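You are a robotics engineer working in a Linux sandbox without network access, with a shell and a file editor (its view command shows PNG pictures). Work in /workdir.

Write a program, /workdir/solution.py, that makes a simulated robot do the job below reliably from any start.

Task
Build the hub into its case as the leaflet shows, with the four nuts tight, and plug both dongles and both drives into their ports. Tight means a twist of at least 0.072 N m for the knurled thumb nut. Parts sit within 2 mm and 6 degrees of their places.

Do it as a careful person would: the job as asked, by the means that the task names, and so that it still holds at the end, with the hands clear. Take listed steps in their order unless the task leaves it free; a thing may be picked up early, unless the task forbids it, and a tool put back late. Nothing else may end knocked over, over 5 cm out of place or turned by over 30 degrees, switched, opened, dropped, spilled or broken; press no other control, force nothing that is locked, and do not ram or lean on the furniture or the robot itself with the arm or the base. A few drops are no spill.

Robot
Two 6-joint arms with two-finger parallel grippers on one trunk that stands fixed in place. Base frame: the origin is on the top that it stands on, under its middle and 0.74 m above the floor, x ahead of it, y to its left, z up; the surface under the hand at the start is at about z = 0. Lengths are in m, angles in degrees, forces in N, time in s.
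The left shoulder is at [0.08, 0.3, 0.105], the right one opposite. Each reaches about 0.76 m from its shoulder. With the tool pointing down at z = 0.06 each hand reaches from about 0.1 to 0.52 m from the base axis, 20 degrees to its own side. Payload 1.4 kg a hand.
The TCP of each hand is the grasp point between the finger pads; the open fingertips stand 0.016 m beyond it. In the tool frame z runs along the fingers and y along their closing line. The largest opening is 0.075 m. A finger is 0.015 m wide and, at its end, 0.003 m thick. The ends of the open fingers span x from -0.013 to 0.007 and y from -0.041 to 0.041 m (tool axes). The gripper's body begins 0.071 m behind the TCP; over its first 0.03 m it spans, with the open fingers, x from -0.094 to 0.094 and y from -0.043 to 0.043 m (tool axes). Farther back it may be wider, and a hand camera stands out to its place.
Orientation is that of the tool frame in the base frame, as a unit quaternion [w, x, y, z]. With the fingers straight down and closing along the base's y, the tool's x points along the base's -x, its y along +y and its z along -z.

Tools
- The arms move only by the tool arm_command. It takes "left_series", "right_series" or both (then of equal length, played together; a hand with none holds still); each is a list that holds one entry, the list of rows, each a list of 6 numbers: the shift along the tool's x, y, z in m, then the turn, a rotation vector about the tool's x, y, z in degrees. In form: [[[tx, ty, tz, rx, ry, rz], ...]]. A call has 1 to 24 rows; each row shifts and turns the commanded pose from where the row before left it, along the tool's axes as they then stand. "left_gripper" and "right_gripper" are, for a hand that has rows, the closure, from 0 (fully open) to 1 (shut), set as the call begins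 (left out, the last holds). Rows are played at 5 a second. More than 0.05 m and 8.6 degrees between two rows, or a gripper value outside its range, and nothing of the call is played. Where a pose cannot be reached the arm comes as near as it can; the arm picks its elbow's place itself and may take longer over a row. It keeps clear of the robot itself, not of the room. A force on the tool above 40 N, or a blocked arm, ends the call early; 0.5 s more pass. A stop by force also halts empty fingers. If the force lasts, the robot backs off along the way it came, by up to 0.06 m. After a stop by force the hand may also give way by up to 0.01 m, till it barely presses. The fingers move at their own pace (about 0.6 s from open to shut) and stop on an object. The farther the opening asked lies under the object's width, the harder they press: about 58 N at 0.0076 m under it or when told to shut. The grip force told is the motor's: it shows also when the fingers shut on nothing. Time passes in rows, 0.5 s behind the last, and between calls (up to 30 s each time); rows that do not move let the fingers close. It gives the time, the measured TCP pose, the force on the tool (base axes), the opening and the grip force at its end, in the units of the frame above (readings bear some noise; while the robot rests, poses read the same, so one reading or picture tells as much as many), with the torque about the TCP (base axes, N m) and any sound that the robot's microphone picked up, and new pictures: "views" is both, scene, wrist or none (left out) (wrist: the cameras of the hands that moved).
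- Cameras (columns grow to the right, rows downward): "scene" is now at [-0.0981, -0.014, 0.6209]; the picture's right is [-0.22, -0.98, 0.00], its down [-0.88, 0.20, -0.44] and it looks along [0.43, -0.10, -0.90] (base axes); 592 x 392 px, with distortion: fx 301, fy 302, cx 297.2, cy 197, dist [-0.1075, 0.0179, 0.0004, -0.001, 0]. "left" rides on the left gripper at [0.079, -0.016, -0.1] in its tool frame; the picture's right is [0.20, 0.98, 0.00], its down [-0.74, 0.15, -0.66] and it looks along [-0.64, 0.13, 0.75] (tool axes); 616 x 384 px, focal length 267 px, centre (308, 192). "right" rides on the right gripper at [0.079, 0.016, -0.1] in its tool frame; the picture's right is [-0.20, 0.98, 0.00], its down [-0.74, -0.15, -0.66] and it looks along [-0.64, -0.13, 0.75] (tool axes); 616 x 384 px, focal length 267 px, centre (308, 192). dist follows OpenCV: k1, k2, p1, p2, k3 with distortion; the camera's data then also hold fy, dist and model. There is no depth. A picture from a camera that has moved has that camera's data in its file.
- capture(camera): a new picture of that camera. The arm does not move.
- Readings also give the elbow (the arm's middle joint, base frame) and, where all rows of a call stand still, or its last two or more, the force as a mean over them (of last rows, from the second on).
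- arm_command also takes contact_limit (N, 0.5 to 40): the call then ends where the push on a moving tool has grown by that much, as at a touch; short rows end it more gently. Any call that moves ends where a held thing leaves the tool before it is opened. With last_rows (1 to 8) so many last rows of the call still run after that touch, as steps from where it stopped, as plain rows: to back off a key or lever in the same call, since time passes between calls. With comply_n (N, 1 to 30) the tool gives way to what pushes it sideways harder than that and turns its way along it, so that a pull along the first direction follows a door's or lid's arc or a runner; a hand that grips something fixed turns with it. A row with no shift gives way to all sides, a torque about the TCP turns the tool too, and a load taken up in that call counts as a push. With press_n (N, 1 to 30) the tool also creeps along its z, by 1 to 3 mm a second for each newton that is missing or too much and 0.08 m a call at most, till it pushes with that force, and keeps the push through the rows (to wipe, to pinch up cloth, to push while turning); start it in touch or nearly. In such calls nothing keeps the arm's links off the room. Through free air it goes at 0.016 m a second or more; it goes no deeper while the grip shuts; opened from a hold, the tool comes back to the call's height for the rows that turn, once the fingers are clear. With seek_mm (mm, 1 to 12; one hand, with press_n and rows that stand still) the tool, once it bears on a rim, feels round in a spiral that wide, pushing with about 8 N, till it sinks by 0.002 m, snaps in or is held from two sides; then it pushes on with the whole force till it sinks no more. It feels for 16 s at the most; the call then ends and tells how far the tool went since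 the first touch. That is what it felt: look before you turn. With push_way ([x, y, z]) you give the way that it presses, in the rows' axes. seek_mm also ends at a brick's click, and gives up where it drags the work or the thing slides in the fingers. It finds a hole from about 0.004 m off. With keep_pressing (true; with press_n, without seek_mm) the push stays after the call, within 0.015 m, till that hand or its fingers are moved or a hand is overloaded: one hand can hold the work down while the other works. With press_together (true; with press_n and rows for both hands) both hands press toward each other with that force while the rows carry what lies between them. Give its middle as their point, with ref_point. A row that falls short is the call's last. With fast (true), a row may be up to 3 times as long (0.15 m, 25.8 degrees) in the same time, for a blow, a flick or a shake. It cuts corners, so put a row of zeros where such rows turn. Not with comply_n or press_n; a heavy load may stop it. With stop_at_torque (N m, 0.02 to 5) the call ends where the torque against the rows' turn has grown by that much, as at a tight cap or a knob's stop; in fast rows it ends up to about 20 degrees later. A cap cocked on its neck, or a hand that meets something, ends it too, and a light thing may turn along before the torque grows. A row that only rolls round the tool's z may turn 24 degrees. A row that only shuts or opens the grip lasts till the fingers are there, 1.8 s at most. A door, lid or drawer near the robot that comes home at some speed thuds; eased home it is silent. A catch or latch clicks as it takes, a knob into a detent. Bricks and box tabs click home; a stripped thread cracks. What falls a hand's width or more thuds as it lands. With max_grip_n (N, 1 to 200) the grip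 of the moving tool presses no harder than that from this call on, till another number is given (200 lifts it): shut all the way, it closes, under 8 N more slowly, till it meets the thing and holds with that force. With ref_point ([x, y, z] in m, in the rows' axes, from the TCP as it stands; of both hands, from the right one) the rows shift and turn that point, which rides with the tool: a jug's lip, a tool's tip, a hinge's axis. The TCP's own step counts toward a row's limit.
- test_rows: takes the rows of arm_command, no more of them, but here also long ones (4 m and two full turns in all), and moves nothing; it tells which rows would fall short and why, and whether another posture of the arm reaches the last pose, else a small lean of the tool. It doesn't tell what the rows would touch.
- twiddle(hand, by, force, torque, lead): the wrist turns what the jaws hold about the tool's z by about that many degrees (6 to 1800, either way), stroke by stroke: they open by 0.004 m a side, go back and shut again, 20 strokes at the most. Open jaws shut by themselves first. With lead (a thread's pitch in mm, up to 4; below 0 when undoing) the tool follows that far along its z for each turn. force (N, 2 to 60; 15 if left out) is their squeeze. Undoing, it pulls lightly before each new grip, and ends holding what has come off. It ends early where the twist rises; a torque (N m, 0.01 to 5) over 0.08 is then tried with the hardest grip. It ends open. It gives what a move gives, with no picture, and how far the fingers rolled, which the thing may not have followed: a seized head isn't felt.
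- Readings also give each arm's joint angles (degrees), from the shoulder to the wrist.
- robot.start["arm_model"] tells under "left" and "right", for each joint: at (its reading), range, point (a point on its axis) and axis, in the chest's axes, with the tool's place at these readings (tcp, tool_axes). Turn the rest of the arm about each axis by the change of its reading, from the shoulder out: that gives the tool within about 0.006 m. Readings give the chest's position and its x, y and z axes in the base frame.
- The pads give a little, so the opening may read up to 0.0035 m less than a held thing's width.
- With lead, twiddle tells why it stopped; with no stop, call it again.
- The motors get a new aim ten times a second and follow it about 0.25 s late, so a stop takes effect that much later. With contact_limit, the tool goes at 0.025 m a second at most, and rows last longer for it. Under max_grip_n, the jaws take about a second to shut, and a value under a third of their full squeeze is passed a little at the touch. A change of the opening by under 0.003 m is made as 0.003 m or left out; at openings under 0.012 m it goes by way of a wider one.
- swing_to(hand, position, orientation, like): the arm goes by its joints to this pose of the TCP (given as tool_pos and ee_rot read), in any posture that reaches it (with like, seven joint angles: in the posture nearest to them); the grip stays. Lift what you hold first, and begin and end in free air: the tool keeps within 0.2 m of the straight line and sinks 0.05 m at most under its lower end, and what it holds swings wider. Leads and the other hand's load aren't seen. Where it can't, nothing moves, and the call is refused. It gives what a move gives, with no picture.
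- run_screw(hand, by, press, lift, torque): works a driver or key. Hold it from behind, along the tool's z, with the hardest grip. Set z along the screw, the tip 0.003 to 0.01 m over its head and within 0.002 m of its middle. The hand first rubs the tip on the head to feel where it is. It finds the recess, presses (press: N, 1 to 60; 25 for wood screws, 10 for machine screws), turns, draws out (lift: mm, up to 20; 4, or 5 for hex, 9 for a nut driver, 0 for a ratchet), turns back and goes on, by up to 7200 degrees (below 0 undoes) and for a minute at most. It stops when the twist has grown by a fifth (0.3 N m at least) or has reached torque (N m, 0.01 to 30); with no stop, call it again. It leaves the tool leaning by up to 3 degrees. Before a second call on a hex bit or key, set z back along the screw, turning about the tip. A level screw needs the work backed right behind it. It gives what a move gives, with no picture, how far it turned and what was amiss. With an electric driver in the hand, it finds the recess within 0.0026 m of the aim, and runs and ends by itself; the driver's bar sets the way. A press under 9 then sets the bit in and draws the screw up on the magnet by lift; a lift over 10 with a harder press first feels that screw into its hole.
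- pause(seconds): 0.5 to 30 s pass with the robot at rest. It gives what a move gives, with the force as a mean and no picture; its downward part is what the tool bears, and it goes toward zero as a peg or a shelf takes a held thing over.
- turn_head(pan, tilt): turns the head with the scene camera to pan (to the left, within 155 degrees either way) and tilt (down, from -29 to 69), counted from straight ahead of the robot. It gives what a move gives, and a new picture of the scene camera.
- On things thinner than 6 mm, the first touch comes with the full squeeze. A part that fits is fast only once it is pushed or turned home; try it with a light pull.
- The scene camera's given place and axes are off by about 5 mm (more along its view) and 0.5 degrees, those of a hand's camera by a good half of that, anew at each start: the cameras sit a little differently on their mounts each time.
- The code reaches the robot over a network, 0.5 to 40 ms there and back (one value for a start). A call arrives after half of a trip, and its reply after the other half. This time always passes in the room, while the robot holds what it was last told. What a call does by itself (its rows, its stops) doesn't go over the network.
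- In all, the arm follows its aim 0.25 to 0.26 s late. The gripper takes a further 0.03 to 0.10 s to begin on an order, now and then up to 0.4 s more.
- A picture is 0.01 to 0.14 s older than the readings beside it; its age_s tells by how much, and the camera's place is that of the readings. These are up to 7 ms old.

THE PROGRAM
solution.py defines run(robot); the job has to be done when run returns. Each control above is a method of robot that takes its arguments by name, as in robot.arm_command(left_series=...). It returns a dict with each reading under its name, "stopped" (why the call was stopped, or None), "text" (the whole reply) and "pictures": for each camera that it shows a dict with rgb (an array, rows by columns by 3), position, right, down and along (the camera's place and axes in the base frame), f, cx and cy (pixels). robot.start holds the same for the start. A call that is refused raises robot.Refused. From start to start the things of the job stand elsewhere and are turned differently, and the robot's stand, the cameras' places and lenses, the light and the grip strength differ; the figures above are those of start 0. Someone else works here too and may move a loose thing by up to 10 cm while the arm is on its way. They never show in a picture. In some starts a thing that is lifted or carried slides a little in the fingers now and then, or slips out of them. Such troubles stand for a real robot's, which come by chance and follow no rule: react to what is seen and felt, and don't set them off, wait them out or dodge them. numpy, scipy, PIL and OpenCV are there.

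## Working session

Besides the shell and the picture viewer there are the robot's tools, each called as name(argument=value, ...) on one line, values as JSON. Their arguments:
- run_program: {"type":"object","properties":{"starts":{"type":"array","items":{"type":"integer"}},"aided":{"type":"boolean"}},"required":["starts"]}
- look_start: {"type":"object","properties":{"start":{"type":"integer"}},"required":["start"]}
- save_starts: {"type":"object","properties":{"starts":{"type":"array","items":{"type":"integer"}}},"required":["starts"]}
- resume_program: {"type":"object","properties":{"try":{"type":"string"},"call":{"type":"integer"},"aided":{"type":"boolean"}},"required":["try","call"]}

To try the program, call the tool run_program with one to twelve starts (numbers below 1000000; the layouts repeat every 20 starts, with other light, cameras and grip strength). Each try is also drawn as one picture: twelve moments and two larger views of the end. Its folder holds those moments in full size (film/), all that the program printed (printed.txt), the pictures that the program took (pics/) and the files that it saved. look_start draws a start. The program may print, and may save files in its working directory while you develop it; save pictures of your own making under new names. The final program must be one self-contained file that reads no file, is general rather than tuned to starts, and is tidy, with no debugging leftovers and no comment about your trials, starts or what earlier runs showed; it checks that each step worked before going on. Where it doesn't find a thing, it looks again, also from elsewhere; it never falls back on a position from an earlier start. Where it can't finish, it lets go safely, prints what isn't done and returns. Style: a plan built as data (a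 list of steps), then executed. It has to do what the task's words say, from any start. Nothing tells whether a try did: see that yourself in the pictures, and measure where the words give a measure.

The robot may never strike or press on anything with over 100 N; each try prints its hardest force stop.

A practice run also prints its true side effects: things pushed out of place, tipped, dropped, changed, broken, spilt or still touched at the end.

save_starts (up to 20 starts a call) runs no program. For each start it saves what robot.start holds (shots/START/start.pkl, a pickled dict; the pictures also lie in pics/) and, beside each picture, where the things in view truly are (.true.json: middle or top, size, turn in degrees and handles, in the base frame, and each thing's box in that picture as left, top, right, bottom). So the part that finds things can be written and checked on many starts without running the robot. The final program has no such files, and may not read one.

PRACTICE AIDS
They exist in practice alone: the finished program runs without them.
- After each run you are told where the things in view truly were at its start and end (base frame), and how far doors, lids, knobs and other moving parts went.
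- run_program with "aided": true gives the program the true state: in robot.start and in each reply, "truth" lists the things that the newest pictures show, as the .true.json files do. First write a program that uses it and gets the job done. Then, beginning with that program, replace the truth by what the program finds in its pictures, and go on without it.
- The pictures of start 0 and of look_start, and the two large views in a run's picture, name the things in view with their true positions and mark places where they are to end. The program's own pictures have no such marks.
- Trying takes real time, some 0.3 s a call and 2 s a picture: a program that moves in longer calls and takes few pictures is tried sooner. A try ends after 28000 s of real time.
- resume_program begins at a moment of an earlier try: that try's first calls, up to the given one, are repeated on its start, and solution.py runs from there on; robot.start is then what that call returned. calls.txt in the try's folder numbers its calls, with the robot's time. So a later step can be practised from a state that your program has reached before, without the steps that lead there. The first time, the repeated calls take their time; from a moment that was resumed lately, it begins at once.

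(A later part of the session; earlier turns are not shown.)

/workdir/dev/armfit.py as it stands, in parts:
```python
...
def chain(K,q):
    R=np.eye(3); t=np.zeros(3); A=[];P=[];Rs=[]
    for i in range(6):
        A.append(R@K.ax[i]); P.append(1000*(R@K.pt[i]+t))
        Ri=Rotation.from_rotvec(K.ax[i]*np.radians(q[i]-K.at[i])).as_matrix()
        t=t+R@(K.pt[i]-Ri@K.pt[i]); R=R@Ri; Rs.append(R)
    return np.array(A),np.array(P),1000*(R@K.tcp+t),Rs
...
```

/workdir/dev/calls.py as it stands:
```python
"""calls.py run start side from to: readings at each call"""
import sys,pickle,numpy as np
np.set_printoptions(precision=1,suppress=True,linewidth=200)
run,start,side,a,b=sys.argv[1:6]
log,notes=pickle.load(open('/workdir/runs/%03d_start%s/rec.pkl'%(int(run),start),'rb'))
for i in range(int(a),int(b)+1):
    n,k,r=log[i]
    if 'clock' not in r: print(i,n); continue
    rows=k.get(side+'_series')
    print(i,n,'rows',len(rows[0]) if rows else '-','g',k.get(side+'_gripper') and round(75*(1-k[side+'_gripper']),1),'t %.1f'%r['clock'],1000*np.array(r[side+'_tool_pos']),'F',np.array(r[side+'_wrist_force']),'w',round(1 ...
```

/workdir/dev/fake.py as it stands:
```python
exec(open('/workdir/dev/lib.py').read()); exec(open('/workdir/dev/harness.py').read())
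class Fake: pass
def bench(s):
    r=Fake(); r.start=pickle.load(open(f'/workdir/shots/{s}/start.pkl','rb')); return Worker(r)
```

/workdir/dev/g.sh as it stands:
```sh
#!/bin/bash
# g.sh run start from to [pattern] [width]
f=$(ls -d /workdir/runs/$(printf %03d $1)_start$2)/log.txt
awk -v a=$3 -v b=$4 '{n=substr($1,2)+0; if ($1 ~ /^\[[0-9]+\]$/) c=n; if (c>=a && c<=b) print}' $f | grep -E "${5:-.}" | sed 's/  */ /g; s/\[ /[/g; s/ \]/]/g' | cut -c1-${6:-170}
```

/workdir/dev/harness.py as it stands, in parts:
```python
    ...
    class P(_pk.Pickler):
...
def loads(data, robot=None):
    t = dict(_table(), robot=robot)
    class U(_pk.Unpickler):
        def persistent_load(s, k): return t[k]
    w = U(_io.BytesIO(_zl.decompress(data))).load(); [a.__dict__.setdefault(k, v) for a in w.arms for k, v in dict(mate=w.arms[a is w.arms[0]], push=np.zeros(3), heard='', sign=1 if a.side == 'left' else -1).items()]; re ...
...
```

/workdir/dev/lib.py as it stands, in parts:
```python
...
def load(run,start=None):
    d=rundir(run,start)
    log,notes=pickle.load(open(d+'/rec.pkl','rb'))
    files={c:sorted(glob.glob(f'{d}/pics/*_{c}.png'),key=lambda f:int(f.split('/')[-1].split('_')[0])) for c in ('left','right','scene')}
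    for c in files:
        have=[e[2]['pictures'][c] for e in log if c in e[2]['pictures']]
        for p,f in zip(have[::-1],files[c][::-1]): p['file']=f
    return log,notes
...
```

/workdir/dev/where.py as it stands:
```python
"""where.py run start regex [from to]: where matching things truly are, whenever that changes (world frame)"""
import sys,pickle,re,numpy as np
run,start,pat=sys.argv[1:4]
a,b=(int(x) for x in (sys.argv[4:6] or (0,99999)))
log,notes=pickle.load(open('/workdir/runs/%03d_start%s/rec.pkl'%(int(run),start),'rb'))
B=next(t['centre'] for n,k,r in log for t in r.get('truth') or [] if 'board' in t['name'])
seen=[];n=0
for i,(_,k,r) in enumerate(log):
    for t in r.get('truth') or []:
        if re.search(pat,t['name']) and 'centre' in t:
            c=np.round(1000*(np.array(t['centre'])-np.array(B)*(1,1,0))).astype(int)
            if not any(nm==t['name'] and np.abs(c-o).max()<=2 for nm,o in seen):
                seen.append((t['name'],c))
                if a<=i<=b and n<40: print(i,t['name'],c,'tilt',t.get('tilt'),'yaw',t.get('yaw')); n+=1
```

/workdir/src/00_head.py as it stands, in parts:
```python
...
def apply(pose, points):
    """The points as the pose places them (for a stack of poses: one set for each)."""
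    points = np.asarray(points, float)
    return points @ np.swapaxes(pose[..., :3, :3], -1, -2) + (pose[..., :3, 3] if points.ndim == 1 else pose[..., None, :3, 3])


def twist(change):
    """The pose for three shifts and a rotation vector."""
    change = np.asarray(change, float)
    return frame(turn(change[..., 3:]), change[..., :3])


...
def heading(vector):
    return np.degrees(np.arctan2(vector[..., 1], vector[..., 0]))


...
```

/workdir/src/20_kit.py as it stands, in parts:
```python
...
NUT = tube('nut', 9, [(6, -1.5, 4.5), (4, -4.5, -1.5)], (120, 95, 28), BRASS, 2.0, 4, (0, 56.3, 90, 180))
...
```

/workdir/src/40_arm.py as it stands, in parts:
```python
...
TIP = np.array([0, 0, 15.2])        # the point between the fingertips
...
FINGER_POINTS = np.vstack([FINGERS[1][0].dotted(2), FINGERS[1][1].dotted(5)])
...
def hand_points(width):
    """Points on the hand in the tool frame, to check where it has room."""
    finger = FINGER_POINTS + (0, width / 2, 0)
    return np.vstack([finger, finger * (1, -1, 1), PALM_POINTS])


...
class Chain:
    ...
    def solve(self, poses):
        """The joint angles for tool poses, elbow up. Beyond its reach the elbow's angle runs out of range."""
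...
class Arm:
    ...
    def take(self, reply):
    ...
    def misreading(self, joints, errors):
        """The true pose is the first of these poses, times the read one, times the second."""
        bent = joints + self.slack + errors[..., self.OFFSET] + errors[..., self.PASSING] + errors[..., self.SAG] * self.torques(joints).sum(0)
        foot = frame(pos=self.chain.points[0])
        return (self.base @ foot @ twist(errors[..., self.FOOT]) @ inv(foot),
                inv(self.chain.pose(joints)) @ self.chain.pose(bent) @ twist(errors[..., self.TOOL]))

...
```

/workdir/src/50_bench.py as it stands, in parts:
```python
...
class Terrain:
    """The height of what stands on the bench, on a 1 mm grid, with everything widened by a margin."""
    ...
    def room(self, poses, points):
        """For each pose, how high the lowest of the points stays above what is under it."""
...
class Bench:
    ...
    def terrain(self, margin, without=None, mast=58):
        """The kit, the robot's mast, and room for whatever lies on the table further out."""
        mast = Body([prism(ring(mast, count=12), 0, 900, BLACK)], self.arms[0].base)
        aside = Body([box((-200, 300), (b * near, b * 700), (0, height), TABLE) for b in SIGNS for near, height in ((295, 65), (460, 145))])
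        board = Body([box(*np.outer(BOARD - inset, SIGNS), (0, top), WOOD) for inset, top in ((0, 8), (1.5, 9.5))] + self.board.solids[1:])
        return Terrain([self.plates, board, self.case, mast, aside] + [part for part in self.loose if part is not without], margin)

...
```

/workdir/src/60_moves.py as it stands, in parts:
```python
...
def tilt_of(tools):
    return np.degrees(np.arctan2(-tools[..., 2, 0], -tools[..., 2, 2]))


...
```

```bash
cd /workdir && cat > /tmp/t.py <<'E'
exec(open('/workdir/dev/fake.py').read())
log,notes=pickle.load(open('/workdir/runs/041_start63/rec.pkl','rb'))
w=loads(notes[220]['state']); arm=w.arms[1]
cmd=arm.command
for row in log[950][1]['right_series'][0]: cmd=cmd@twist(np.array(row)*(1000,1000,1000,1,1,1))
T0=w.terrain(0.5); G=Terrain([w.case],0.5)
def true(cmd):
    j=arm.chain.solve(cmd); b,a=arm.misreading(j,arm.errors); return b@cmd@a,j
pts=hand_points(10.5); nf=2*len(FINGER_POINTS); nut=apply(arm.load.pose,NUT.points)
for row in log[951][1]['right_series'][0]:
    cmd=cmd@twist(np.array(row)*(1000,1000,1000,1,1,1)); P,j=true(cmd)
    print(apply(P,TIP).round(0),'yaw %.0f tilt %.0f'%(heading(-P[:3,0]),tilt_of(P)),'room fingers %.0f palm %.0f nut %.0f'%(G.room(P[None],pts[:nf])[0],G.room(P[None],pts[nf:])[0],G.room(P[None],nut)[0]),j.round(0))
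print(log[950][2]['clock'],log[951][2]['clock'],log[951][2]['text'][-300:])
E
OMP_NUM_THREADS=1 python /tmp/t.py; ls runs/041_start63/pics | sed -n '1,3p'
```

```text
[ 153. -167.   15.] yaw -9 tilt 15 room fingers 13 palm 37 nut 13 [10. 42. 68. 56. 96. 17.]
[ 153. -167.   15.] yaw -9 tilt 15 room fingers 13 palm 37 nut 13 [10. 42. 68. 56. 96. 17.]
[ 142. -147.   15.] yaw -5 tilt 15 room fingers 13 palm 55 nut 13 [13. 40. 71. 55. 96. 16.]
[ 130. -128.   15.] yaw -1 tilt 15 room fingers 13 palm 74 nut 13 [16. 39. 73. 53. 95. 15.]
[ 118. -109.   15.] yaw 3 tilt 15 room fingers 13 palm 74 nut 13 [18. 37. 76. 52. 95. 13.]
[104. -91.  15.] yaw 7 tilt 15 room fingers 13 palm 74 nut 13 [21. 36. 79. 51. 95. 12.]
[ 90. -74.  15.] yaw 10 tilt 15 room fingers 13 palm 74 nut 13 [24. 34. 81. 50. 94. 11.]
[ 76. -59.  25.] yaw 14 tilt 15 room fingers 23 palm 67 nut 22 [27. 32. 82. 51. 94. 10.]
[ 68. -51.  46.] yaw 16 tilt 15 room fingers 45 palm 58 nut 44 [28. 31. 79. 55. 94. 10.]
[ 61. -44.  68.] yaw 18 tilt 15 room fingers 66 palm 70 nut 66 [29. 29. 76. 60. 94.  9.]
[ 45. -30.  70.] yaw 22 tilt 15 room fingers 61 palm 74 nut 67 [32. 28. 78. 59. 94.  8.]
[ 29. -17.  70.] yaw 26 tilt 15 room fingers 15 palm 79 nut 38 [35. 26. 80. 58. 93.  7.]
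[12. -5. 70.] yaw 29 tilt 15 room fingers 12 palm 82 nut 12 [37. 25. 83. 58. 93.  6.]
[-5.  5. 70.] yaw 33 tilt 15 room fingers 12 palm 85 nut 12 [40. 23. 85. 57. 93.  5.]
[-22.  15.  70.] yaw 37 tilt 15 room fingers 3 palm 85 nut 12 [43. 21. 87. 56. 92.  4.]
[-39.  24.  70.] yaw 41 tilt 15 room fingers 5 palm 87 nut 3 [45. 20. 89. 56. 92.  3.]
[-57.  31.  70.] yaw 45 tilt 15 room fingers 68 palm 97 nut 68 [48. 18. 91. 55. 92.  2.]
[-75.  38.  70.] yaw 48 tilt 15 room fingers 68 palm 97 nut 68 [51. 17. 93. 55. 91.  1.]
[-92.  43.  66.] yaw 52 tilt 15 room fingers 64 palm 125 nut 64 [53. 16. 96. 53. 91. -1.]
[-98.  45.  50.] yaw 54 tilt 15 room fingers 48 palm 109 nut 48 [54. 16. 99. 50. 91. -1.]
[-104.   46.   34.] yaw 55 tilt 15 room fingers 32 palm 93 nut 31 [ 55.  16. 103.  46.  91.  -1.]
[-110.   48.   17.] yaw 56 tilt 15 room fingers 16 palm 76 nut 15 [ 56.  16. 106.  42.  91.  -1.]
[-128.   51.   17.] yaw 60 tilt 15 room fingers 16 palm 76 nut 15 [ 59.  15. 108.  42.  90.  -3.]
[-128.   51.   17.] yaw 60 tilt 15 room fingers 16 palm 76 nut 15 [ 59.  15. 108.  42.  90.  -3.]
1800.7 1806.2 5.4
right_joint angles: [58.6, 16.3, 0.0, 106.7, 42.0, 90.6, -2.2]
right_elbow: [0.109, -0.2201, 0.3578]
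right joints allow a turn about the tool's z of: [120.0, -120.0]
chest position: [-0.0001, 0.0, 0.1049]
chest axes: [[1.0, 0.0, 0.0], [0.0, 1.0, 0.0], [0.0, 0.0, 1.0]]
head pan, tilt: [8.7, 58.9]
000_left.json
000_left.png
000_right.json
```

```bash
cd /workdir && python dev/calls.py 41 67 left 569 579 | cut -c1-100; python - <<'E'
import pickle
log,notes=pickle.load(open('/workdir/runs/041_start67/rec.pkl','rb'))
print(log[569][2]['text'][:420]); print([k for k in log[569][2] if 'stop' in k], log[569][2]['stopped'])
for i in (570,571,572,573,575,576,577): 
    r=log[i][1]['left_series'][0]; print(i,len(r),[round(sum(x[k] for x in r)*(1000 if k<3 else 1),1) for k in range(6)],log[i][2]['left_joint angles'])
E
```

```text
569 arm_command rows 4 g None t 1156.4 [348.5 -40.8  75.4] F [-2.5  2.9 -1.8] w 3.5 0.1 
570 arm_command rows 2 g None t 1157.3 [347.8 -40.7  75.3] F [ 1.4 -1.6  0.7] w 3.5 0.1 
571 arm_command rows 4 g None t 1158.7 [344.6 -37.9  92.9] F [-2.9  4.5 -3.4] w 3.5 0.1 
572 arm_command rows 1 g None t 1159.7 [342.2 -35.8  93.3] F [ 6.9 -7.3  3.4] w 3.5 0.2 
573 arm_command rows 18 g 20.0 t 1164.7 [333.  -31.1  88.6] F [ 0.4 -0.2 -0.9] w 19.5 0.0 
574 capture
575 arm_command rows 11 g None t 1167.5 [332.5 -30.5  83.2] F [0.2 0.5 2.9] w 19.5 0.1 
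576 arm_command rows 10 g None t 1170.1 [332.9 -30.6  82.9] F [-1.2  0.3  4.7] w 19.5 0.0 
577 arm_command rows 10 g None t 1172.7 [333.3 -30.4  82.4] F [-2.5  3.5  4. ] w 19.5 0.2 
578 arm_command rows 1 g 3.0 t 1173.6 [336.5 -32.8  82.8] F [-1.6  0.4  5. ] w 2.9 0.4 
579 arm_command rows 8 g None t 1175.7 [333.9 -30.9  83.6] F [ 0.2 -0.2 -0.1] w 2.9 0.0 
clock: 1156.4
left_tool_pos: [0.3485, -0.0408, 0.0754]
left_ee_rot: [0.036, 0.306, 0.951, -0.016]
left_wrist_force: [-2.5, 2.9, -1.8]
left_wrist_torque: [-0.05, -0.06, -0.01]
left_grip_width: 0.0035
left_finger_force: 0.1
left_joint angles: [48.7, 49.9, 0.0, 43.9, 81.6, 90.6, 12.9]
left_elbow: [0.207, 0.1328, 0.2748]
right_tool_pos: [0.2506, -0.4602, 0.1913]
right_ee_rot: [0.196, 0.312, 0.925, -0.095]
right_wrist_for
['stopped', 'stopped in row 2 (left hand)'] stopped in row 2 (left hand): the held thing left the tool; the commanded pose is now the measured one
570 2 [0.0, 0.0, 0.0, 0.0, 0.0, 0.0] [48.8, 50.0, 0.0, 43.9, 81.8, 90.6, 12.9]
571 4 [-0.7, -0.2, -20.0, 0.3, -1.3, 0.1] [48.8, 49.6, 0.0, 40.5, 85.6, 90.6, 12.9]
572 1 [4.2, 0.2, 2.1, -0.4, 1.4, 0.1] [48.9, 49.3, 0.0, 41.0, 85.9, 90.6, 12.9]
573 18 [8.7, 5.5, 3.9, -2.5, 1.3, -93.5] [44.9, 33.1, 0.0, 70.1, 76.6, 90.5, 102.5]
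575 11 [-1.3, -0.4, 11.7, 0.0, -0.1, -0.8] [44.8, 32.0, 0.0, 72.9, 74.0, 90.2, 103.0]
576 10 [-0.3, -3.4, 5.1, 0.0, 0.1, 0.0] [44.8, 32.4, 0.0, 72.5, 74.4, 90.2, 103.0]
577 10 [-0.3, -3.0, 5.0, 0.0, 0.0, 0.0] [44.7, 32.5, 0.0, 72.5, 74.3, 90.0, 102.7]
```

```bash
cd /workdir && dev/g.sh 41 64 1151 1260 'INJECT|identify|pick|locate|grip|RETRY' 200 | head -24; python dev/where.py 41 64 drive 1151 1300; echo; dev/g.sh 41 69 1173 1500 'INJECT|identify|pick|locate|grip|RETRY' 200 | head -12;  python dev/where.py 41 69 dongle 1173 1500; echo; dev/g.sh 41 72 1183 1400 'INJECT|identify|pick|locate|grip|RETRY' 200 | head -10;  python dev/where.py 41 72 drive 1183 1400
```

```text
[1151] locate dongle note 254 share 0.66 n 35 [2.44 -41.72 44.18] [-0.6 -0.28 0.23 0. 0. 0.]
[1151] pick red drive left [46. -155. 22.5] lean 0.0 yaw,tilt [-0. 30.] -> [1.85 65.5 43.95] [-90. 30.] merit -6.47
[1156] locate red drive note 256 share 0.78 n 112 [45.8 -154.02 22.5] [-0.2 0.98 0. 0. 0. -0.11]
[1163] grip 6.9 14.7 50.1
[1167] INJECT red drive [43.1 -141.43 37.45]
[1169] TROUBLE in grip : the red drive has slipped out of the fingers
[1169] RETRY the red drive has slipped out of the fingers
[1181] identify red drive [64.83 -140.77 13.7] | 0 0.10 0.80 [44.74 -141.5 13.7] 1 | 0 0.03 0.80 [44.74 -141.5 13.7] 1
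[1181] pick red drive right [44.74 -141.5 13.7] lean 0.0 yaw,tilt [-19.4 34.] -> [-100. -50. 13.7] [60. 34.] merit -29.99
[1187] locate red drive note 264 share 0.76 n 89 [44.18 -141.56 13.7] [-0.56 -0.05 0. 0. 0. 0.05]
[1194] grip 6.9 7.7 0.1
[1194] TROUBLE in pick : the jaws did not close on the red drive
[1194] RETRY the jaws did not close on the red drive
[1207] identify red drive [61.32 -141.14 13.7] | 0 0.11 0.89 [45.15 -142.29 13.7] 1 | 0 0.06 0.89 [45.15 -142.3 13.7] 1
[1207] pick red drive right [45.15 -142.29 13.7] lean 0.0 yaw,tilt [-19.47 38.] -> [-100. -50. 13.7] [60. 38.] merit -37.34
[1210] locate red drive note 270 share 0.55 n 70 [44.34 -141.49 13.7] [-0.8 0.81 0. 0. 0. -1.46]
[1215] grip 6.9 6.1 0.5
[1215] TROUBLE in pick : the jaws did not close on the red drive
[1215] RETRY the jaws did not close on the red drive
[1228] identify red drive [67. -140.48 13.7] | 0 0.11 0.84 [46.4 -141.98 13.7] 1 | 0 0.06 0.84 [46.4 -141.99 13.7] 1
[1228] pick red drive right [46.4 -141.98 13.7] lean 0.0 yaw,tilt [148.69 2.5] -> [-100. -50. 13.7] [60. 2.5] merit -39.72
[1231] locate red drive note 276 share 0.92 n 155 [46.48 -141.92 13.7] [0.08 0.07 0. 0. 0. -0.13]
[1235] grip 6.9 6.1 0.0
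[1235] TROUBLE in pick : the jaws did not close on the red drive
1166 long drive [  65 -154   39] tilt 90 yaw -90.0
1167 long drive [  64 -142   37] tilt 88 yaw -95.0
1168 long drive [  64 -141   14] tilt 90 yaw -89.0
1235 long drive [  76 -140   14] tilt 90 yaw -93.0
1299 long drive [  84 -142   14] tilt 90 yaw -90.0

[1173] locate dongle note 259 share 0.51 n 32 [-21.98 41.43 43.92] [-0.28 0.05 -0.03 0. 0. 0.]
[1173] pick dongle right [70. -110. 22.5] lean 0.0 yaw,tilt [-0. 38.] -> [1.85 -41.5 43.95] [90. 38.] merit -6.68
[1178] locate dongle note 261 share 0.87 n 94 [70.42 -109.74 22.5] [0.42 0.26 0. 0. 0. -0.35]
[1183] grip 5.8 13.6 46.1
[1187] INJECT dongle [62.65 -105.08 33.11]
[1189] TROUBLE in grip : the dongle has slipped out of the fingers
[1189] RETRY the dongle has slipped out of the fingers
[1202] identify dongle [71.52 -95.95 13.7] | 0 -0.03 0.49 [60.75 -91.62 13.7] 4 | 0 -0.02 0.49 [60.76 -91.62 13.7] 4
[1209] identify dongle [14.51 -141.53 13.7] | 0 -0.01 0.44 [10.72 -132.49 13.7] -90 | 0 -0.01 0.09 [2.09 -137.39 13.7] -60
[1216] identify dongle [-0.6 -39.37 13.7] | 0 0.00 0.00 [-10.95 -26.95 13.7] -165 | 0 0.00 0.00 [1.47 -29.02 13.7] 180
[1230] identify dongle [19.92 -131.87 13.7] | 0 0.00 0.14 [11.63 -141.77 13.7] -154 | 0 -0.02 0.11 [7.5 -144.29 13.7] 75
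[1239] identify dongle [67.42 -146.12 13.7] | 0 -0.13 0.19 [66. -106. 22.5] 0 | 0 -0.03 0.05 [55. -158.54 13.7] 30
1186 short dongle [  76 -111   33] tilt 89 yaw -90.0
1187 short dongle [  70 -105   33] tilt 87 yaw -83.0
1188 short dongle [ 68 -96  18] tilt 90 yaw -29.0

[1183] locate red drive note 266 share 0.86 n 70 [2.72 65.31 43.98] [-0.43 0.36 0.03 0. 0. 0.]
[1183] pick blue drive left [46. 155. 22.5] lean 0.0 yaw,tilt [-0. 10.] -> [-100. -50. 14.83] [180. 10.] merit -4.17
[1187] locate blue drive note 268 share 0.92 n 116 [46.05 155.23 22.5] [0.05 0.23 0. 0. 0. 0.22]
[1193] grip 6.9 15.0 39.3
[1197] INJECT blue drive [44.8 147.62 32.89]
[1199] TROUBLE in grip : the blue drive has slipped out of the fingers
[1199] RETRY the blue drive has slipped out of the fingers
[1214] identify blue drive [65.75 140.88 13.7] | 0 0.06 0.45 [40.81 143.65 13.7] -7 | 0 0.10 0.41 [41.1 143.61 13.7] -7
[1225] identify blue drive [-13.34 281.65 3.5] | 0 0.00 0.04 [-13.34 285.69 3.5] 30 | 0 0.00 0.02 [-21.41 285.69 3.5] 15
[1282] identify blue drive [65.61 140.56 13.7] | 0 0.09 0.39 [44.52 143.27 13.7] -5 | 0 0.09 0.39 [45.12 143.34 13.7] -5
1196 long drive [ 65 155  34] tilt 89 yaw -90.0
1197 long drive [ 64 144  33] tilt 89 yaw -98.0
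1198 long drive [ 63 140  18] tilt 90 yaw -97.0
```

```bash
cd /workdir && grep -l "left the tool" runs/0[23]*/log.txt | tr '\n' ' '; echo; dev/g.sh 41 66 1150 1172 'pick|locate|load|grip|RETRY' 150; dev/g.sh 41 66 1255 1272 'pick|locate|load|grip|RETRY' 150;  dev/g.sh 41 68 1212 1230 'pick|locate|load|grip|RETRY' 150; python dev/where.py 41 66 'dongle|drive' 1150 1275 | head -12;  python dev/where.py 41 68 'drive' 1212 1230
```

```text
runs/029_start21/log.txt runs/032_start23/log.txt runs/032_start26/log.txt runs/032_start29/log.txt runs/032_start31/log.txt runs/034_start26/log.txt runs/034_start35/log.txt runs/035_start20/log.txt runs/035_start22/log.txt runs/035_start26/log.txt runs/035_start34/log.txt runs/035_start35/log.txt runs/036_start25/log.txt runs/036_start28/log.txt runs/036_start33/log.txt runs/036_start34/log.txt runs/036_start35/log.txt runs/036_start37/log.txt runs/036_start38/log.txt 
[1154] grip 18.7 18.9 0.1
[1157] locate nut note 265 share 0.87 n 49 [13.86 22.83 60.56] [-0.1 0.03 -0.04 0. 0. 0.]
[1157] pick dongle left [70. 110. 22.5] lean 0.0 yaw,tilt [-0. 38.] -> [-21.85 41.5 43.95] [-90. 38.] merit -6.28
[1160] locate dongle note 267 share 0.93 n 96 [70.36 109.8 22.5] [0.36 -0.2 0. 0. 0. 0.5]
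[1166] grip 5.8 13.7 47.2
[1168] load note 269 share 0.73 n 45 [-1.79 -0. 14.89] [3.82 -0. 0.35 0. -0. 0.]
[1169] TROUBLE in pick : the dongle sits badly in the jaws
[1169] RETRY the dongle sits badly in the jaws
[1255] locate dongle note 287 share 0.68 n 35 [2.55 -42.19 44.19] [-0.9 -0.41 0.24 0. 0. 0.]
[1255] pick red drive left [46. -155. 22.5] lean 0.0 yaw,tilt [-0. 25.] -> [1.85 65.5 43.95] [-90. 25.] merit -6.05
[1260] locate red drive note 289 share 0.92 n 115 [46.33 -155.36 22.5] [0.33 -0.36 0. 0. 0. 0.37]
[1267] grip 6.9 15.2 52.7
[1269] load note 291 share 0.5 n 69 [-8.7 0.02 17.72] [12.48 0.02 0.05 0. -2.74 0.]
[1270] TROUBLE in pick : the red drive sits badly in the jaws
[1270] RETRY the red drive sits badly in the jaws
[1213] locate dongle note 263 share 0.57 n 50 [2.29 -42.11 44.24] [-1.1 -0.31 0.29 0. 0. 0.]
[1213] pick red drive left [46. -155. 22.5] lean 0.0 yaw,tilt [-0. 25.] -> [1.85 65.5 43.95] [-90. 25.] merit -4.1
[1218] locate red drive note 265 share 0.93 n 108 [46.06 -154.91 22.5] [0.06 0.09 0. 0. 0. -0.37]
[1225] grip 6.9 15.0 50.1
[1227] load note 267 share 0.67 n 76 [-2.95 0.08 14.16] [5.56 0.08 0.33 0. -0.9 0.]
[1228] TROUBLE in pick : the red drive sits badly in the jaws
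[1228] RETRY the red drive sits badly in the jaws
1169 short dongle [ 79 111  37] tilt 90 yaw -90.0
1171 short dongle [ 67 112  36] tilt 90 yaw -89.0
1172 short dongle [ 66 112  56] tilt 90 yaw -89.0
1173 short dongle [-94 -54  31] tilt 90 yaw -149.0
1175 short dongle [-99 -56  19] tilt 90 yaw -151.0
1178 short dongle [-96 -56  20] tilt 90 yaw -151.0
1179 short dongle [-96 -56  14] tilt 90 yaw -151.0
1190 short dongle [-98 -55  26] tilt 90 yaw -152.0
1191 short dongle [-19  52  46] tilt 90 yaw 179.0
1194 short dongle [-20  48  44] tilt 91 yaw 178.0
1198 short dongle [-21  43  44] tilt 91 yaw 178.0
1200 short dongle [-21  39  44] tilt 91 yaw 178.0
1226 long drive [  67 -155   26] tilt 90 yaw -89.0
1228 long drive [  67 -155   40] tilt 90 yaw -89.0
1229 long drive [  67 -156   43] tilt 90 yaw -89.0
1230 long drive [  54 -155   40] tilt 89 yaw -89.0
```

```bash
cd /workdir && dev/g.sh 41 53 984 997 'pick|locate|grip|RETRY' 150; python dev/calls.py 41 53 left 990 996 | cut -c1-90; python dev/calls.py 41 53 right 993 996 | cut -c1-90; python dev/where.py 41 53 nut 980 1000; dev/g.sh 41 61 700 720 'pick|locate|grip|RETRY' 150; python dev/where.py 41 61 nut 700 720;  dev/g.sh 41 61 884 915 'pick|locate|grip|load|RETRY' 150; python dev/where.py 41 61 nut 884 915
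```

```text
[984] locate nut note 213 share 0.87 n 52 [12.96 -23.95 61.04] [0.02 -0.17 0.44 0. 0. 0.]
[984] pick nut left [92.02 255.14 6.] lean 90.0 yaw,tilt [-120.15 -30.] -> [-125. 75. 18.29] [-60. 38.] merit -9.98
[990] locate nut note 215 share 0.62 n 34 [92.52 253.78 6.] [1.12 -0. 0.93 0. -0.79 -0.]
[996] TROUBLE in pick : the hand does not get down to the nut
[996] RETRY the hand does not get down to the nut
990 capture
991 arm_command rows 9 g None t 1790.5 [453.8 142.   33.8] F [-1.   2.4  0.3] w 20.0 0.1 
992 arm_command rows 9 g None t 1792.8 [456.8 142.   35.7] F [-0.1 -1.6 -0.4] w 20.0 0.1 
993 arm_command rows 9 g None t 1795.2 [457.9 144.6  34.3] F [ 0.5 -1.3  0.4] w 20.0 0.0 
994 arm_command rows 11 g None t 1797.9 [459.  143.9  31.5] F [-0.1 -1.4  4.3] w 20.0 0.0 
995 arm_command rows 10 g None t 1800.5 [459.2 143.1  30.7] F [ 0.5 -0.7  6.6] w 19.9 0.0 
996 arm_command rows 10 g None t 1803.0 [459.8 142.4  30.2] F [-0.6 -0.3  9.5] w 19.7 0.1 
993 arm_command rows - g None t 1795.2 [ 257.1 -454.6  189.5] F [0.9 0.8 0.1] w 18.5 0.0 
994 arm_command rows - g None t 1797.9 [ 257.1 -454.6  189.5] F [1.4 1.  1.4] w 18.5 0.1 
995 arm_command rows - g None t 1800.5 [ 257.1 -454.6  189.5] F [0.3 0.8 1. ] w 18.5 0.0 
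996 arm_command rows - g None t 1803.0 [ 257.  -454.6  189.5] F [0.3 0.1 0.6] w 18.5 0.0 
995 knurled thumb nut [ 13 -23  60] tilt 0 yaw -13.0
995 knurled thumb nut [-34 -23  60] tilt 0 yaw -146.0
[703] grip 3 10.8 45.3
[707] grip 18.1 18.3 0.0
[710] locate nut note 177 share 0.8 n 48 [-33.02 23.46 60.62] [-0.12 -0.16 0.02 0. 0. 0.]
[710] pick nut left [126.81 -77.41 14.75] lean 0.0 yaw,tilt [-150. -5.] -> [13.4 -23.4 60.6] [75. -5.] merit -12.79
[714] locate nut note 179 share 0.84 n 47 [127. -77.64 14.75] [0.19 -0.23 0. 0. 0. 0.]
[719] TROUBLE in pick : the hand does not get down to the nut
[719] RETRY the hand does not get down to the nut
[884] PROBE 64 yaw (-110.0, 0.061) (-142.0, 0.061) grip 45.4 [0.12 0.25 0.06 0.18 0.13 0.06 0.1]
[887] locate nut note 200 share 0.89 n 43 [12.98 -23.79 60.8] [-0.29 -0.1 0.2 0. 0. 0.]
[887] pick nut right [34.39 -225.26 6.] lean 90.0 yaw,tilt [-91.35 0.] -> [-125. -75. 16.2] [-30. 0.] merit -32.33
[893] locate nut note 202 share 0.76 n 38 [34.23 -225.37 6.] [-0.16 0. 0.11 0. -3.23 -0.]
[898] TROUBLE in pick : the hand does not get down to the nut
[898] RETRY the hand does not get down to the nut
[900] pick nut left [34.23 -225.37 6.] lean 90.0 yaw,tilt [-94.58 30.] -> [-125. -75. 16.2] [-30. 30.] merit -36.69
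[906] locate nut note 204 share 0.91 n 64 [34.07 -225.23 6.] [-0.16 0. -0.13 0. 3.4 0.]
[911] grip 8 10.3 28.2
[913] load note 206 share 0.47 n 33 [8.82 0.01 7.6] [0.01 -0.01 -4.22 5.32 -0. -0.]
[914] TROUBLE in pick : the nut sits badly in the jaws
[914] RETRY the nut sits badly in the jaws
898 knurled thumb nut [ 13 -24  60] tilt 0 yaw -142.0
898 knurled thumb nut [-33  24  60] tilt 0 yaw -168.0
898 knurled thumb nut [-34 -23  60] tilt 0 yaw -88.0
914 knurled thumb nut [  34 -226   20] tilt 90 yaw -1.0
```

```bash
cd /workdir && python dev/calls.py 41 68 left 1217 1228 | cut -c1-90; dev/g.sh 41 68 1218 1227 'look' 150; python dev/calls.py 41 66 left 1259 1270 | cut -c1-90; dev/g.sh 41 66 1260 1269 'look' 150;  python dev/calls.py 41 61 left 712 720 | cut -c1-90; cat dev/v.py | head -30
```

```text
1217 arm_command rows 22 g 23.9 t 2300.8 [362.5 -64.8  56.3] F [-1.6  2.8 -1.5] w 24.0 0.0
1218 capture
1219 arm_command rows 10 g None t 2303.6 [364.2 -65.3  52. ] F [ 0.6 -0.1  0.7] w 24.0 0.0
1220 arm_command rows 9 g None t 2306.0 [365.1 -62.   44.4] F [ 0.7  0.2 -0.4] w 24.0 0.0 
1221 arm_command rows 9 g None t 2308.3 [365.2 -61.2  47. ] F [-1.   0.8 -0.8] w 24.0 0.0 
1222 arm_command rows 10 g None t 2310.9 [366.3 -63.1  40.8] F [-1.7  2.2 -1.1] w 24.0 0.1
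1223 arm_command rows 9 g None t 2313.3 [366.4 -62.9  37.6] F [ 0.3 -0.2  0.5] w 24.0 0.0 
1224 arm_command rows 9 g None t 2315.7 [364.3 -61.6  35.3] F [ 1.8 -2.1  0.2] w 24.0 0.0 
1225 arm_command rows 1 g 6.9 t 2316.6 [364.2 -61.   35.6] F [-1.4  0.7  0.2] w 15.0 50.1 
1226 arm_command rows 3 g None t 2317.8 [364.8 -63.   37.9] F [-1.3  2.4  0. ] w 15.0 50.6
1227 capture
1228 arm_command rows 6 g None t 2319.9 [364.4 -63.4  52.9] F [ 0.3 -0.3 -1.1] w 15.0 50.5
[1218] look left note 264 placed share 0.77 n 495 [-0.5 -0.62 -2.09 0.12 -0.57 -0.03] [0.54 0.21 0. 0. 0. 1.07]
[1227] look left note 266 placed share 0.63 n 392 [-1.91 -0.51 0.45 -0.15 0.35 -0.15] [0.47 -0.88 0. 0. 0. 0.21]
1259 arm_command rows 21 g 23.9 t 2412.1 [ 412.9 -112.5   60.1] F [0.3 0.4 0.3] w 24.1 0.0
1260 capture
1261 arm_command rows 10 g None t 2415.0 [ 413.3 -112.5   56.7] F [-0.8 -0.1  0.7] w 24.1 
1262 arm_command rows 9 g None t 2417.3 [ 411.6 -111.5   47.2] F [ 2.7 -2.8  0.5] w 24.1 0
1263 arm_command rows 9 g None t 2419.7 [ 411.7 -113.5   55.6] F [-0.8  2.  -1. ] w 24.1 0
1264 arm_command rows 11 g None t 2422.5 [ 412.9 -113.3   41.5] F [ 0.9 -1.7  0.9] w 24.1 
1265 arm_command rows 9 g None t 2424.9 [ 412.7 -112.7   45.2] F [-0.7 -1.3  0.4] w 24.1 0
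1266 arm_command rows 9 g None t 2427.2 [ 411.2 -111.9   37.6] F [ 10.6 -13.9   1.8] w 24.
1267 arm_command rows 1 g 6.9 t 2428.2 [ 411.7 -111.3   36.6] F [ 2.1 -3.   0.5] w 15.2 52
1268 arm_command rows 2 g None t 2429.2 [ 413.2 -112.6   41.5] F [-3.8  3.5 -0.7] w 15.2 5
1269 capture
1270 arm_command rows 6 g None t 2431.3 [ 412.9 -110.6   55. ] F [ 0.9 -1.3 -0.6] w 15.2 5
[1260] look left note 288 placed share 0.81 n 442 [-2.35 -0.85 -0.76 -0.05 0.01 -0.02] [0.39 -0.63 0. 0. 0. 0.49]
[1269] look left note 290 placed share 0.71 n 387 [-0.09 -0.08 -0.42 -0.04 -0.12 -0.02] [0.31 -0.35 0. 0. 0. 0.64]
712 arm_command rows 24 g 20.0 t 1325.6 [498.2  19.2  45.6] F [10.4 -8.8  0.6] w 21.1 0.0 
713 arm_command rows 1 g 20.0 t 1326.3 [498.9  17.3  47.1] F [-3.   2.3  1.4] w 21.1 0.0 
714 capture
715 arm_command rows 11 g None t 1329.3 [499.3  18.8  34.5] F [ 0.5 -0.8  0.6] w 21.1 0.1 
716 arm_command rows 9 g None t 1331.6 [500.2  18.9  37. ] F [-2.6  3.2 -0.9] w 21.1 0.1 
717 arm_command rows 10 g None t 1334.1 [499.7  18.4  27.1] F [ 0.8 -1.4  0.7] w 21.1 0.0 
718 arm_command rows 9 g None t 1336.5 [498.5  18.   25.8] F [ 2.2 -2.6  0.7] w 21.1 0.1 
719 arm_command rows 9 g None t 1338.8 [499.4  16.3  30.7] F [0.  0.1 0.7] w 21.1 0.1 
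720 arm_command rows 3 g None t 1339.9 [500.1  17.8  30.9] F [-8.2  6.9 -2.7] w 21.1 0.0 
"""v.py half scale cols run:start:note[n],note.. ...   zoomed overlays round the fingertips (n: no overlay; b: both)"""
exec(open('/workdir/dev/fake.py').read())
def note_view(log,n):
    w=loads(n['state']); arm=[a for a in w.arms if a.side==n['side']][0]
    v=View(pic(log[n['call']][2]['pictures'][n['side']]),n['pose'],n['mount']); v.bodies=w.bodies(arm); return w,arm,v
if __name__=='__main__':
    half,scale,cols=int(sys.argv[1]),float(sys.argv[2]),int(sys.argv[3]); ims=[]; labels=[]
    for arg in sys.argv[4:]:
        r,s,ns=arg.split(':'); log,notes=load(int(r),int(s))
        for a in ns.split(','):
            n=notes[int(a.rstrip('nb'))]; w,arm,v=note_view(log,n)
            for B in [None] if a.endswith('n') else [None,v.bodies] if a.endswith('b') else [v.bodies]:
                ims.append(zoom(v,apply(v.pose@inv(v.mount),TIP+(-8,0,6)),half,scale,B) if half else overlay(v,B,scale=scale)); labels.append(f'{s}:{a}')
    sheet(ims,cols,'/tmp/s.png',labels=labels)
```

```bash
cd /workdir && cat > dev/wig.py <<'E'
exec(open('/workdir/dev/fake.py').read())
import sys
def trace(run,start,note,a,b,side):
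    log,notes=pickle.load(open('/workdir/runs/%03d_start%s/rec.pkl'%(run,start),'rb'))
    w=loads(notes[note]['state']); arm=w.arms[side=='right']; cmd=arm.command
    print('trim',arm.trim,'call',notes[note]['call'])
    for i in range(notes[note]['call']+1,b+1):
        rows=log[i][1].get(side+'_series'); 
        for row in (rows or [[]])[0]: cmd=cmd@twist(np.array(row)*(1000,1000,1000,1,1,1))
        r=log[i][2]
        if 'clock' not in r: continue
        arm.take(r); print(i,'cmd',cmd[:3,3].round(1),'read-cmd',(arm.read-cmd)[:3,3].round(1),'joints',arm.joints.round(1),'lag',(arm.joints-arm.chain.solve(cmd)).round(2))
trace(41,66,288,0,1270,'left'); trace(41,61,178,0,720,'left')
E
OMP_NUM_THREADS=1 python dev/wig.py
```

```text
trim [0. 0. 0.] call 1260
1261 cmd [ 410.8 -113.1   52.3] read-cmd [2.5 0.6 4.4] joints [ 51.5  66.4  17.3  79.  107.5  47.5] lag [-0.33  4.34 -9.7   5.45 -0.29 -0.17]
1262 cmd [ 409.3 -113.1   48.6] read-cmd [ 2.3  1.6 -1.4] joints [ 51.5  62.8  26.7  73.7 107.5  47.5] lag [-0.4   2.15 -3.98  2.39 -0.37 -0.37]
1263 cmd [ 408.3 -114.9   52.7] read-cmd [3.4 1.4 2.9] joints [ 51.6  64.5  21.4  76.7 107.5  47.5] lag [-0.46  2.05 -4.76  2.57 -0.35 -0.45]
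1264 cmd [ 410.6 -113.5   41.1] read-cmd [2.3 0.2 0.4] joints [ 51.5  62.3  29.   71.6 107.5  47.6] lag [-0.27  1.74 -3.52  1.99 -0.23 -0.1 ]
1265 cmd [ 410.3 -112.4   40.9] read-cmd [ 2.4 -0.3  4.3] joints [ 51.5  61.3  30.1  71.1 107.6  47.6] lag [-0.27  1.48 -3.85  2.24 -0.32 -0.15]
1266 cmd [ 409.5 -112.3   37.7] read-cmd [ 1.7  0.4 -0.1] joints [ 51.6  60.7  32.9  69.4 107.5  47.7] lag [-0.27  1.52 -2.97  1.82 -0.38 -0.18]
1267 cmd [ 409.5 -112.3   37.7] read-cmd [ 2.2  1.  -1.1] joints [ 51.6  60.6  33.5  69.  107.7  47.6] lag [-0.3   1.33 -2.38  1.41 -0.23 -0.23]
1268 cmd [ 411.3 -112.9   38.1] read-cmd [1.9 0.3 3.4] joints [ 51.5  60.7  32.2  69.6 107.7  47.6] lag [-0.24  0.54 -1.8   1.06 -0.22 -0.14]
1270 cmd [ 411.7 -112.2   57.1] read-cmd [ 1.2  1.6 -2.1] joints [ 51.4  64.1  22.4  76.5 107.6  47.6] lag [-0.28  0.35 -0.25  0.2  -0.26 -0.1 ]
trim [0. 0. 0.] call 714
715 cmd [498.3  16.5  37. ] read-cmd [ 1.   2.3 -2.5] joints [  38.    60.3   35.1   83.9   92.9 -113.3] lag [-0.27  0.51 -0.43  0.32  0.01  0.03]
716 cmd [499.   16.6  39.1] read-cmd [ 1.2  2.3 -2.1] joints [  37.9   61.    33.3   85.1   92.9 -113.3] lag [-0.23  0.77 -1.02  0.7   0.14 -0.04]
717 cmd [498.7  16.2  29.7] read-cmd [ 1.   2.2 -2.6] joints [  38.    60.1   37.2   82.    92.9 -113.3] lag [-0.22  0.65 -0.65  0.46  0.14 -0.02]
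718 cmd [497.6  14.7  30.2] read-cmd [ 0.9  3.3 -4.4] joints [  38.1   60.    37.7   81.8   92.9 -113.3] lag [-0.32  0.42  0.19  0.    0.11 -0.26]
719 cmd [497.   12.6  31.7] read-cmd [ 2.4  3.7 -1. ] joints [  38.2   60.3   36.    82.8   92.9 -113.2] lag [-0.47  0.21 -0.19  0.17  0.08 -0.32]
720 cmd [498.7  14.5  32.9] read-cmd [ 1.4  3.3 -2. ] joints [  38.1   60.4   35.7   83.    93.  -113.1] lag [-0.35 -0.31  1.07 -0.65  0.08 -0.06]
```

```bash
cd /workdir && dev/g.sh 41 62 100 275 'pick|binds|grip|RETRY|identify|STEP' 130 | awk '!/binds/ || ++n%3==0' ; python dev/where.py 41 62 'short' 100 275; dev/g.sh 41 53 130 146 'pick|binds|grip|RETRY|load|locate' 130; grep -c binds runs/041*/log.txt runs/039*/log.txt | cut -d/ -f2,3 | sed 's/_start/:/; s/.log.txt//' | tr '\n' ' '; OMP_NUM_THREADS=1 python dev/twists2.py 41 2>&1 | tail -2; python - <<'E'
import pickle,numpy as np
np.set_printoptions(precision=2,suppress=True,linewidth=220)
o=pickle.load(open('/tmp/tw.pkl','rb'))
for d,side,s in o:
    if side=='right': s[:,2:4]*=-1
    M=(s[:,1]+s[:,2])/2
    if len(M)>70: print(d,len(M),' '.join('%.0f'%(100*x) for x in M-0.07))
E
```

```text
[102] identify nut [143.9 -108.64 14.75] | 0 0.73 0.81 [141.86 -108.7 14.75] 0 | 180 0.62 0.59 [143.64 -110.26 14.75] 0
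[111] identify long spacer [-65.27 12.08 16.25] | 0 0.75 0.86 [-69.93 15.37 16.25] 0 | 90 -0.03 0.39 [-68.96 16.02 13.95] 139
[111] STEP 0 stack short spacer [-23.4 -23.4 4.]
[111] pick short spacer right [-115. -141. 19.] lean 0.0 yaw,tilt [-30. 10.] -> [-33.4 -23.4 35.5] [150. 10.] merit -3.96
[119] grip 2.5 6.3 53.5
[126] binds [0.53 0.58 0.36] [0.4 0.6 -7.3]
[132] binds [0.64 0.34 -1.92] [-0.3 1. -5.5]
[135] grip 14.3 14.4 0.1
[135] TROUBLE in pick : the spacer does not come off its peg
[135] RETRY the spacer does not come off its peg
[149] identify short spacer [-109.52 -138.84 14.25] | 0 0.31 0.73 [-114.48 -140.72 19.] 0 | 90 -0.16 0.41 [-114.63 -136.79 13.95] 
[149] pick short spacer left [-115. 141. 19.] lean 0.0 yaw,tilt [-60. 10.] -> [-33.4 -23.4 35.5] [-90. 10.] merit -5.48
[159] grip 2.5 6.0 31.3
[171] grip 14.0 14.1 0.1
[174] STEP 1 stack short spacer [-23.4 23.4 4.]
[174] pick short spacer right [-114.48 -140.72 19.] lean 0.0 yaw,tilt [-30. 10.] -> [-33.4 23.4 35.5] [90. 10.] merit -3.24
[184] grip 2.5 6.3 54.8
[191] binds [-0.61 -0.45 -1.32] [-0.1 -0.4 -6.]
[197] binds [-0.41 -0.61 -1.12] [1. 0.8 -6.7]
[200] grip 14.0 14.1 0.1
[200] TROUBLE in pick : the spacer does not come off its peg
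[200] RETRY the spacer does not come off its peg
[220] identify short spacer [-109.5 -147.42 14.25] | 0 0.27 0.73 [-113.97 -139.23 19.] 0 | 0 -0.14 0.25 [-110.19 -142.52 14.25] 0
[220] pick short spacer right [-115. -105. 19.] lean 0.0 yaw,tilt [75. 10.] -> [-33.4 23.4 35.5] [90. 10.] merit -3.27
[227] grip 2.5 6.0 55.9
[249] grip 14.0 14.1 0.0
[252] STEP 2 stack short spacer [23.4 -23.4 4.]
[252] pick short spacer right [-113.97 -139.23 19.] lean 0.0 yaw,tilt [75. 2.5] -> [13.4 -23.4 35.5] [-0. 2.5] merit -3.82
[255] TROUBLE in pick : the short spacer is not where it was
[255] RETRY the short spacer is not where it was
[269] identify short spacer [-108.19 -144.79 14.25] | 90 0.96 0.82 [-108.27 -144.19 13.95] 61 | 90 0.99 0.80 [-108.28 -144.15 13.9
[269] pick short spacer right [-115. 105. 19.] lean 0.0 yaw,tilt [60. 10.] -> [13.4 -23.4 35.5] [0. 10.] merit -4.35
124 short spacer [-113 -143   22] tilt 3 yaw -50.0
162 short spacer [-115  141   24] tilt 0 yaw -87.0
163 short spacer [-115  142   33] tilt 0 yaw -87.0
164 short spacer [-33 -24  75] tilt 1 yaw -117.0
165 short spacer [-33 -24  71] tilt 1 yaw -117.0
168 short spacer [-33 -25  66] tilt 1 yaw -117.0
169 short spacer [-33 -24  55] tilt 0 yaw -117.0
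170 short spacer [-33 -24  36] tilt 0 yaw -117.0
230 short spacer [-116 -106   26] tilt 1 yaw -92.0
230 short spacer [-108 -145   13] tilt 90 yaw 62.0
231 short spacer [-115 -106   34] tilt 1 yaw -92.0
232 short spacer [-32  21  73] tilt 1 yaw -77.0
235 short spacer [-33  22  69] tilt 1 yaw -77.0
237 short spacer [-33  25  67] tilt 1 yaw -76.0
239 short spacer [-35  23  63] tilt 1 yaw -76.0
241 short spacer [-36  23  68] tilt 1 yaw -76.0
247 short spacer [-34  23  57] tilt 1 yaw -76.0
248 short spacer [-33  23  37] tilt 1 yaw -76.0
[130] grip 14.2 14.1 0.1
[133] locate short spacer note 47 share 0.87 n 35 [-33.34 -23.46 35.84] [-0.13 -0.01 0.34 0. 0. 0.]
[133] pick short spacer right [-115. -141. 19.] lean 0.0 yaw,tilt [-30. 10.] -> [-33.4 23.4 35.5] [90. 10.] merit -3.18
[136] locate short spacer note 49 share 0.93 n 42 [-114.2 -140.95 19.] [0.8 0.05 0. 0. 0. 0.]
[140] grip 2.5 6.2 46.1
[142] load note 51 share 0.36 n 19 [-4.98 -0.02 15.6] [5.75 -3.34 0.01 0.05 0.08 0.]
[144] TROUBLE in pick : the short spacer sits badly in the jaws
[144] RETRY the short spacer sits badly in the jaws
041:53:0 041:61:1 041:62:12 041:63:4 041:64:0 041:65:0 041:66:0 041:67:0 041:68:1 041:69:1 041:71:0 041:72:0 039:40:5 039:42:1 039:45:0 039:46:1 039:47:0 039:48:3 039:50:1 039:51:0 039:52:0 039:53:0 039:56:1 039:59:0 041_start53 79 4 3 2 -0 4 2 1 -2 2 1 4 -2 2 -0 1 -2 2 1 2 3 4 1 -2 3 -0 2 4 3 7 12 19 7 7 18 1 1 14 16 4 17 13 7 1 15 9 10 15 7 7 8 20 8 10 12 2 10 12 16 1 10 17 -0 10 14 14 2 10 19 1 12 15 13 3 17 14 3 15 16 11
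```

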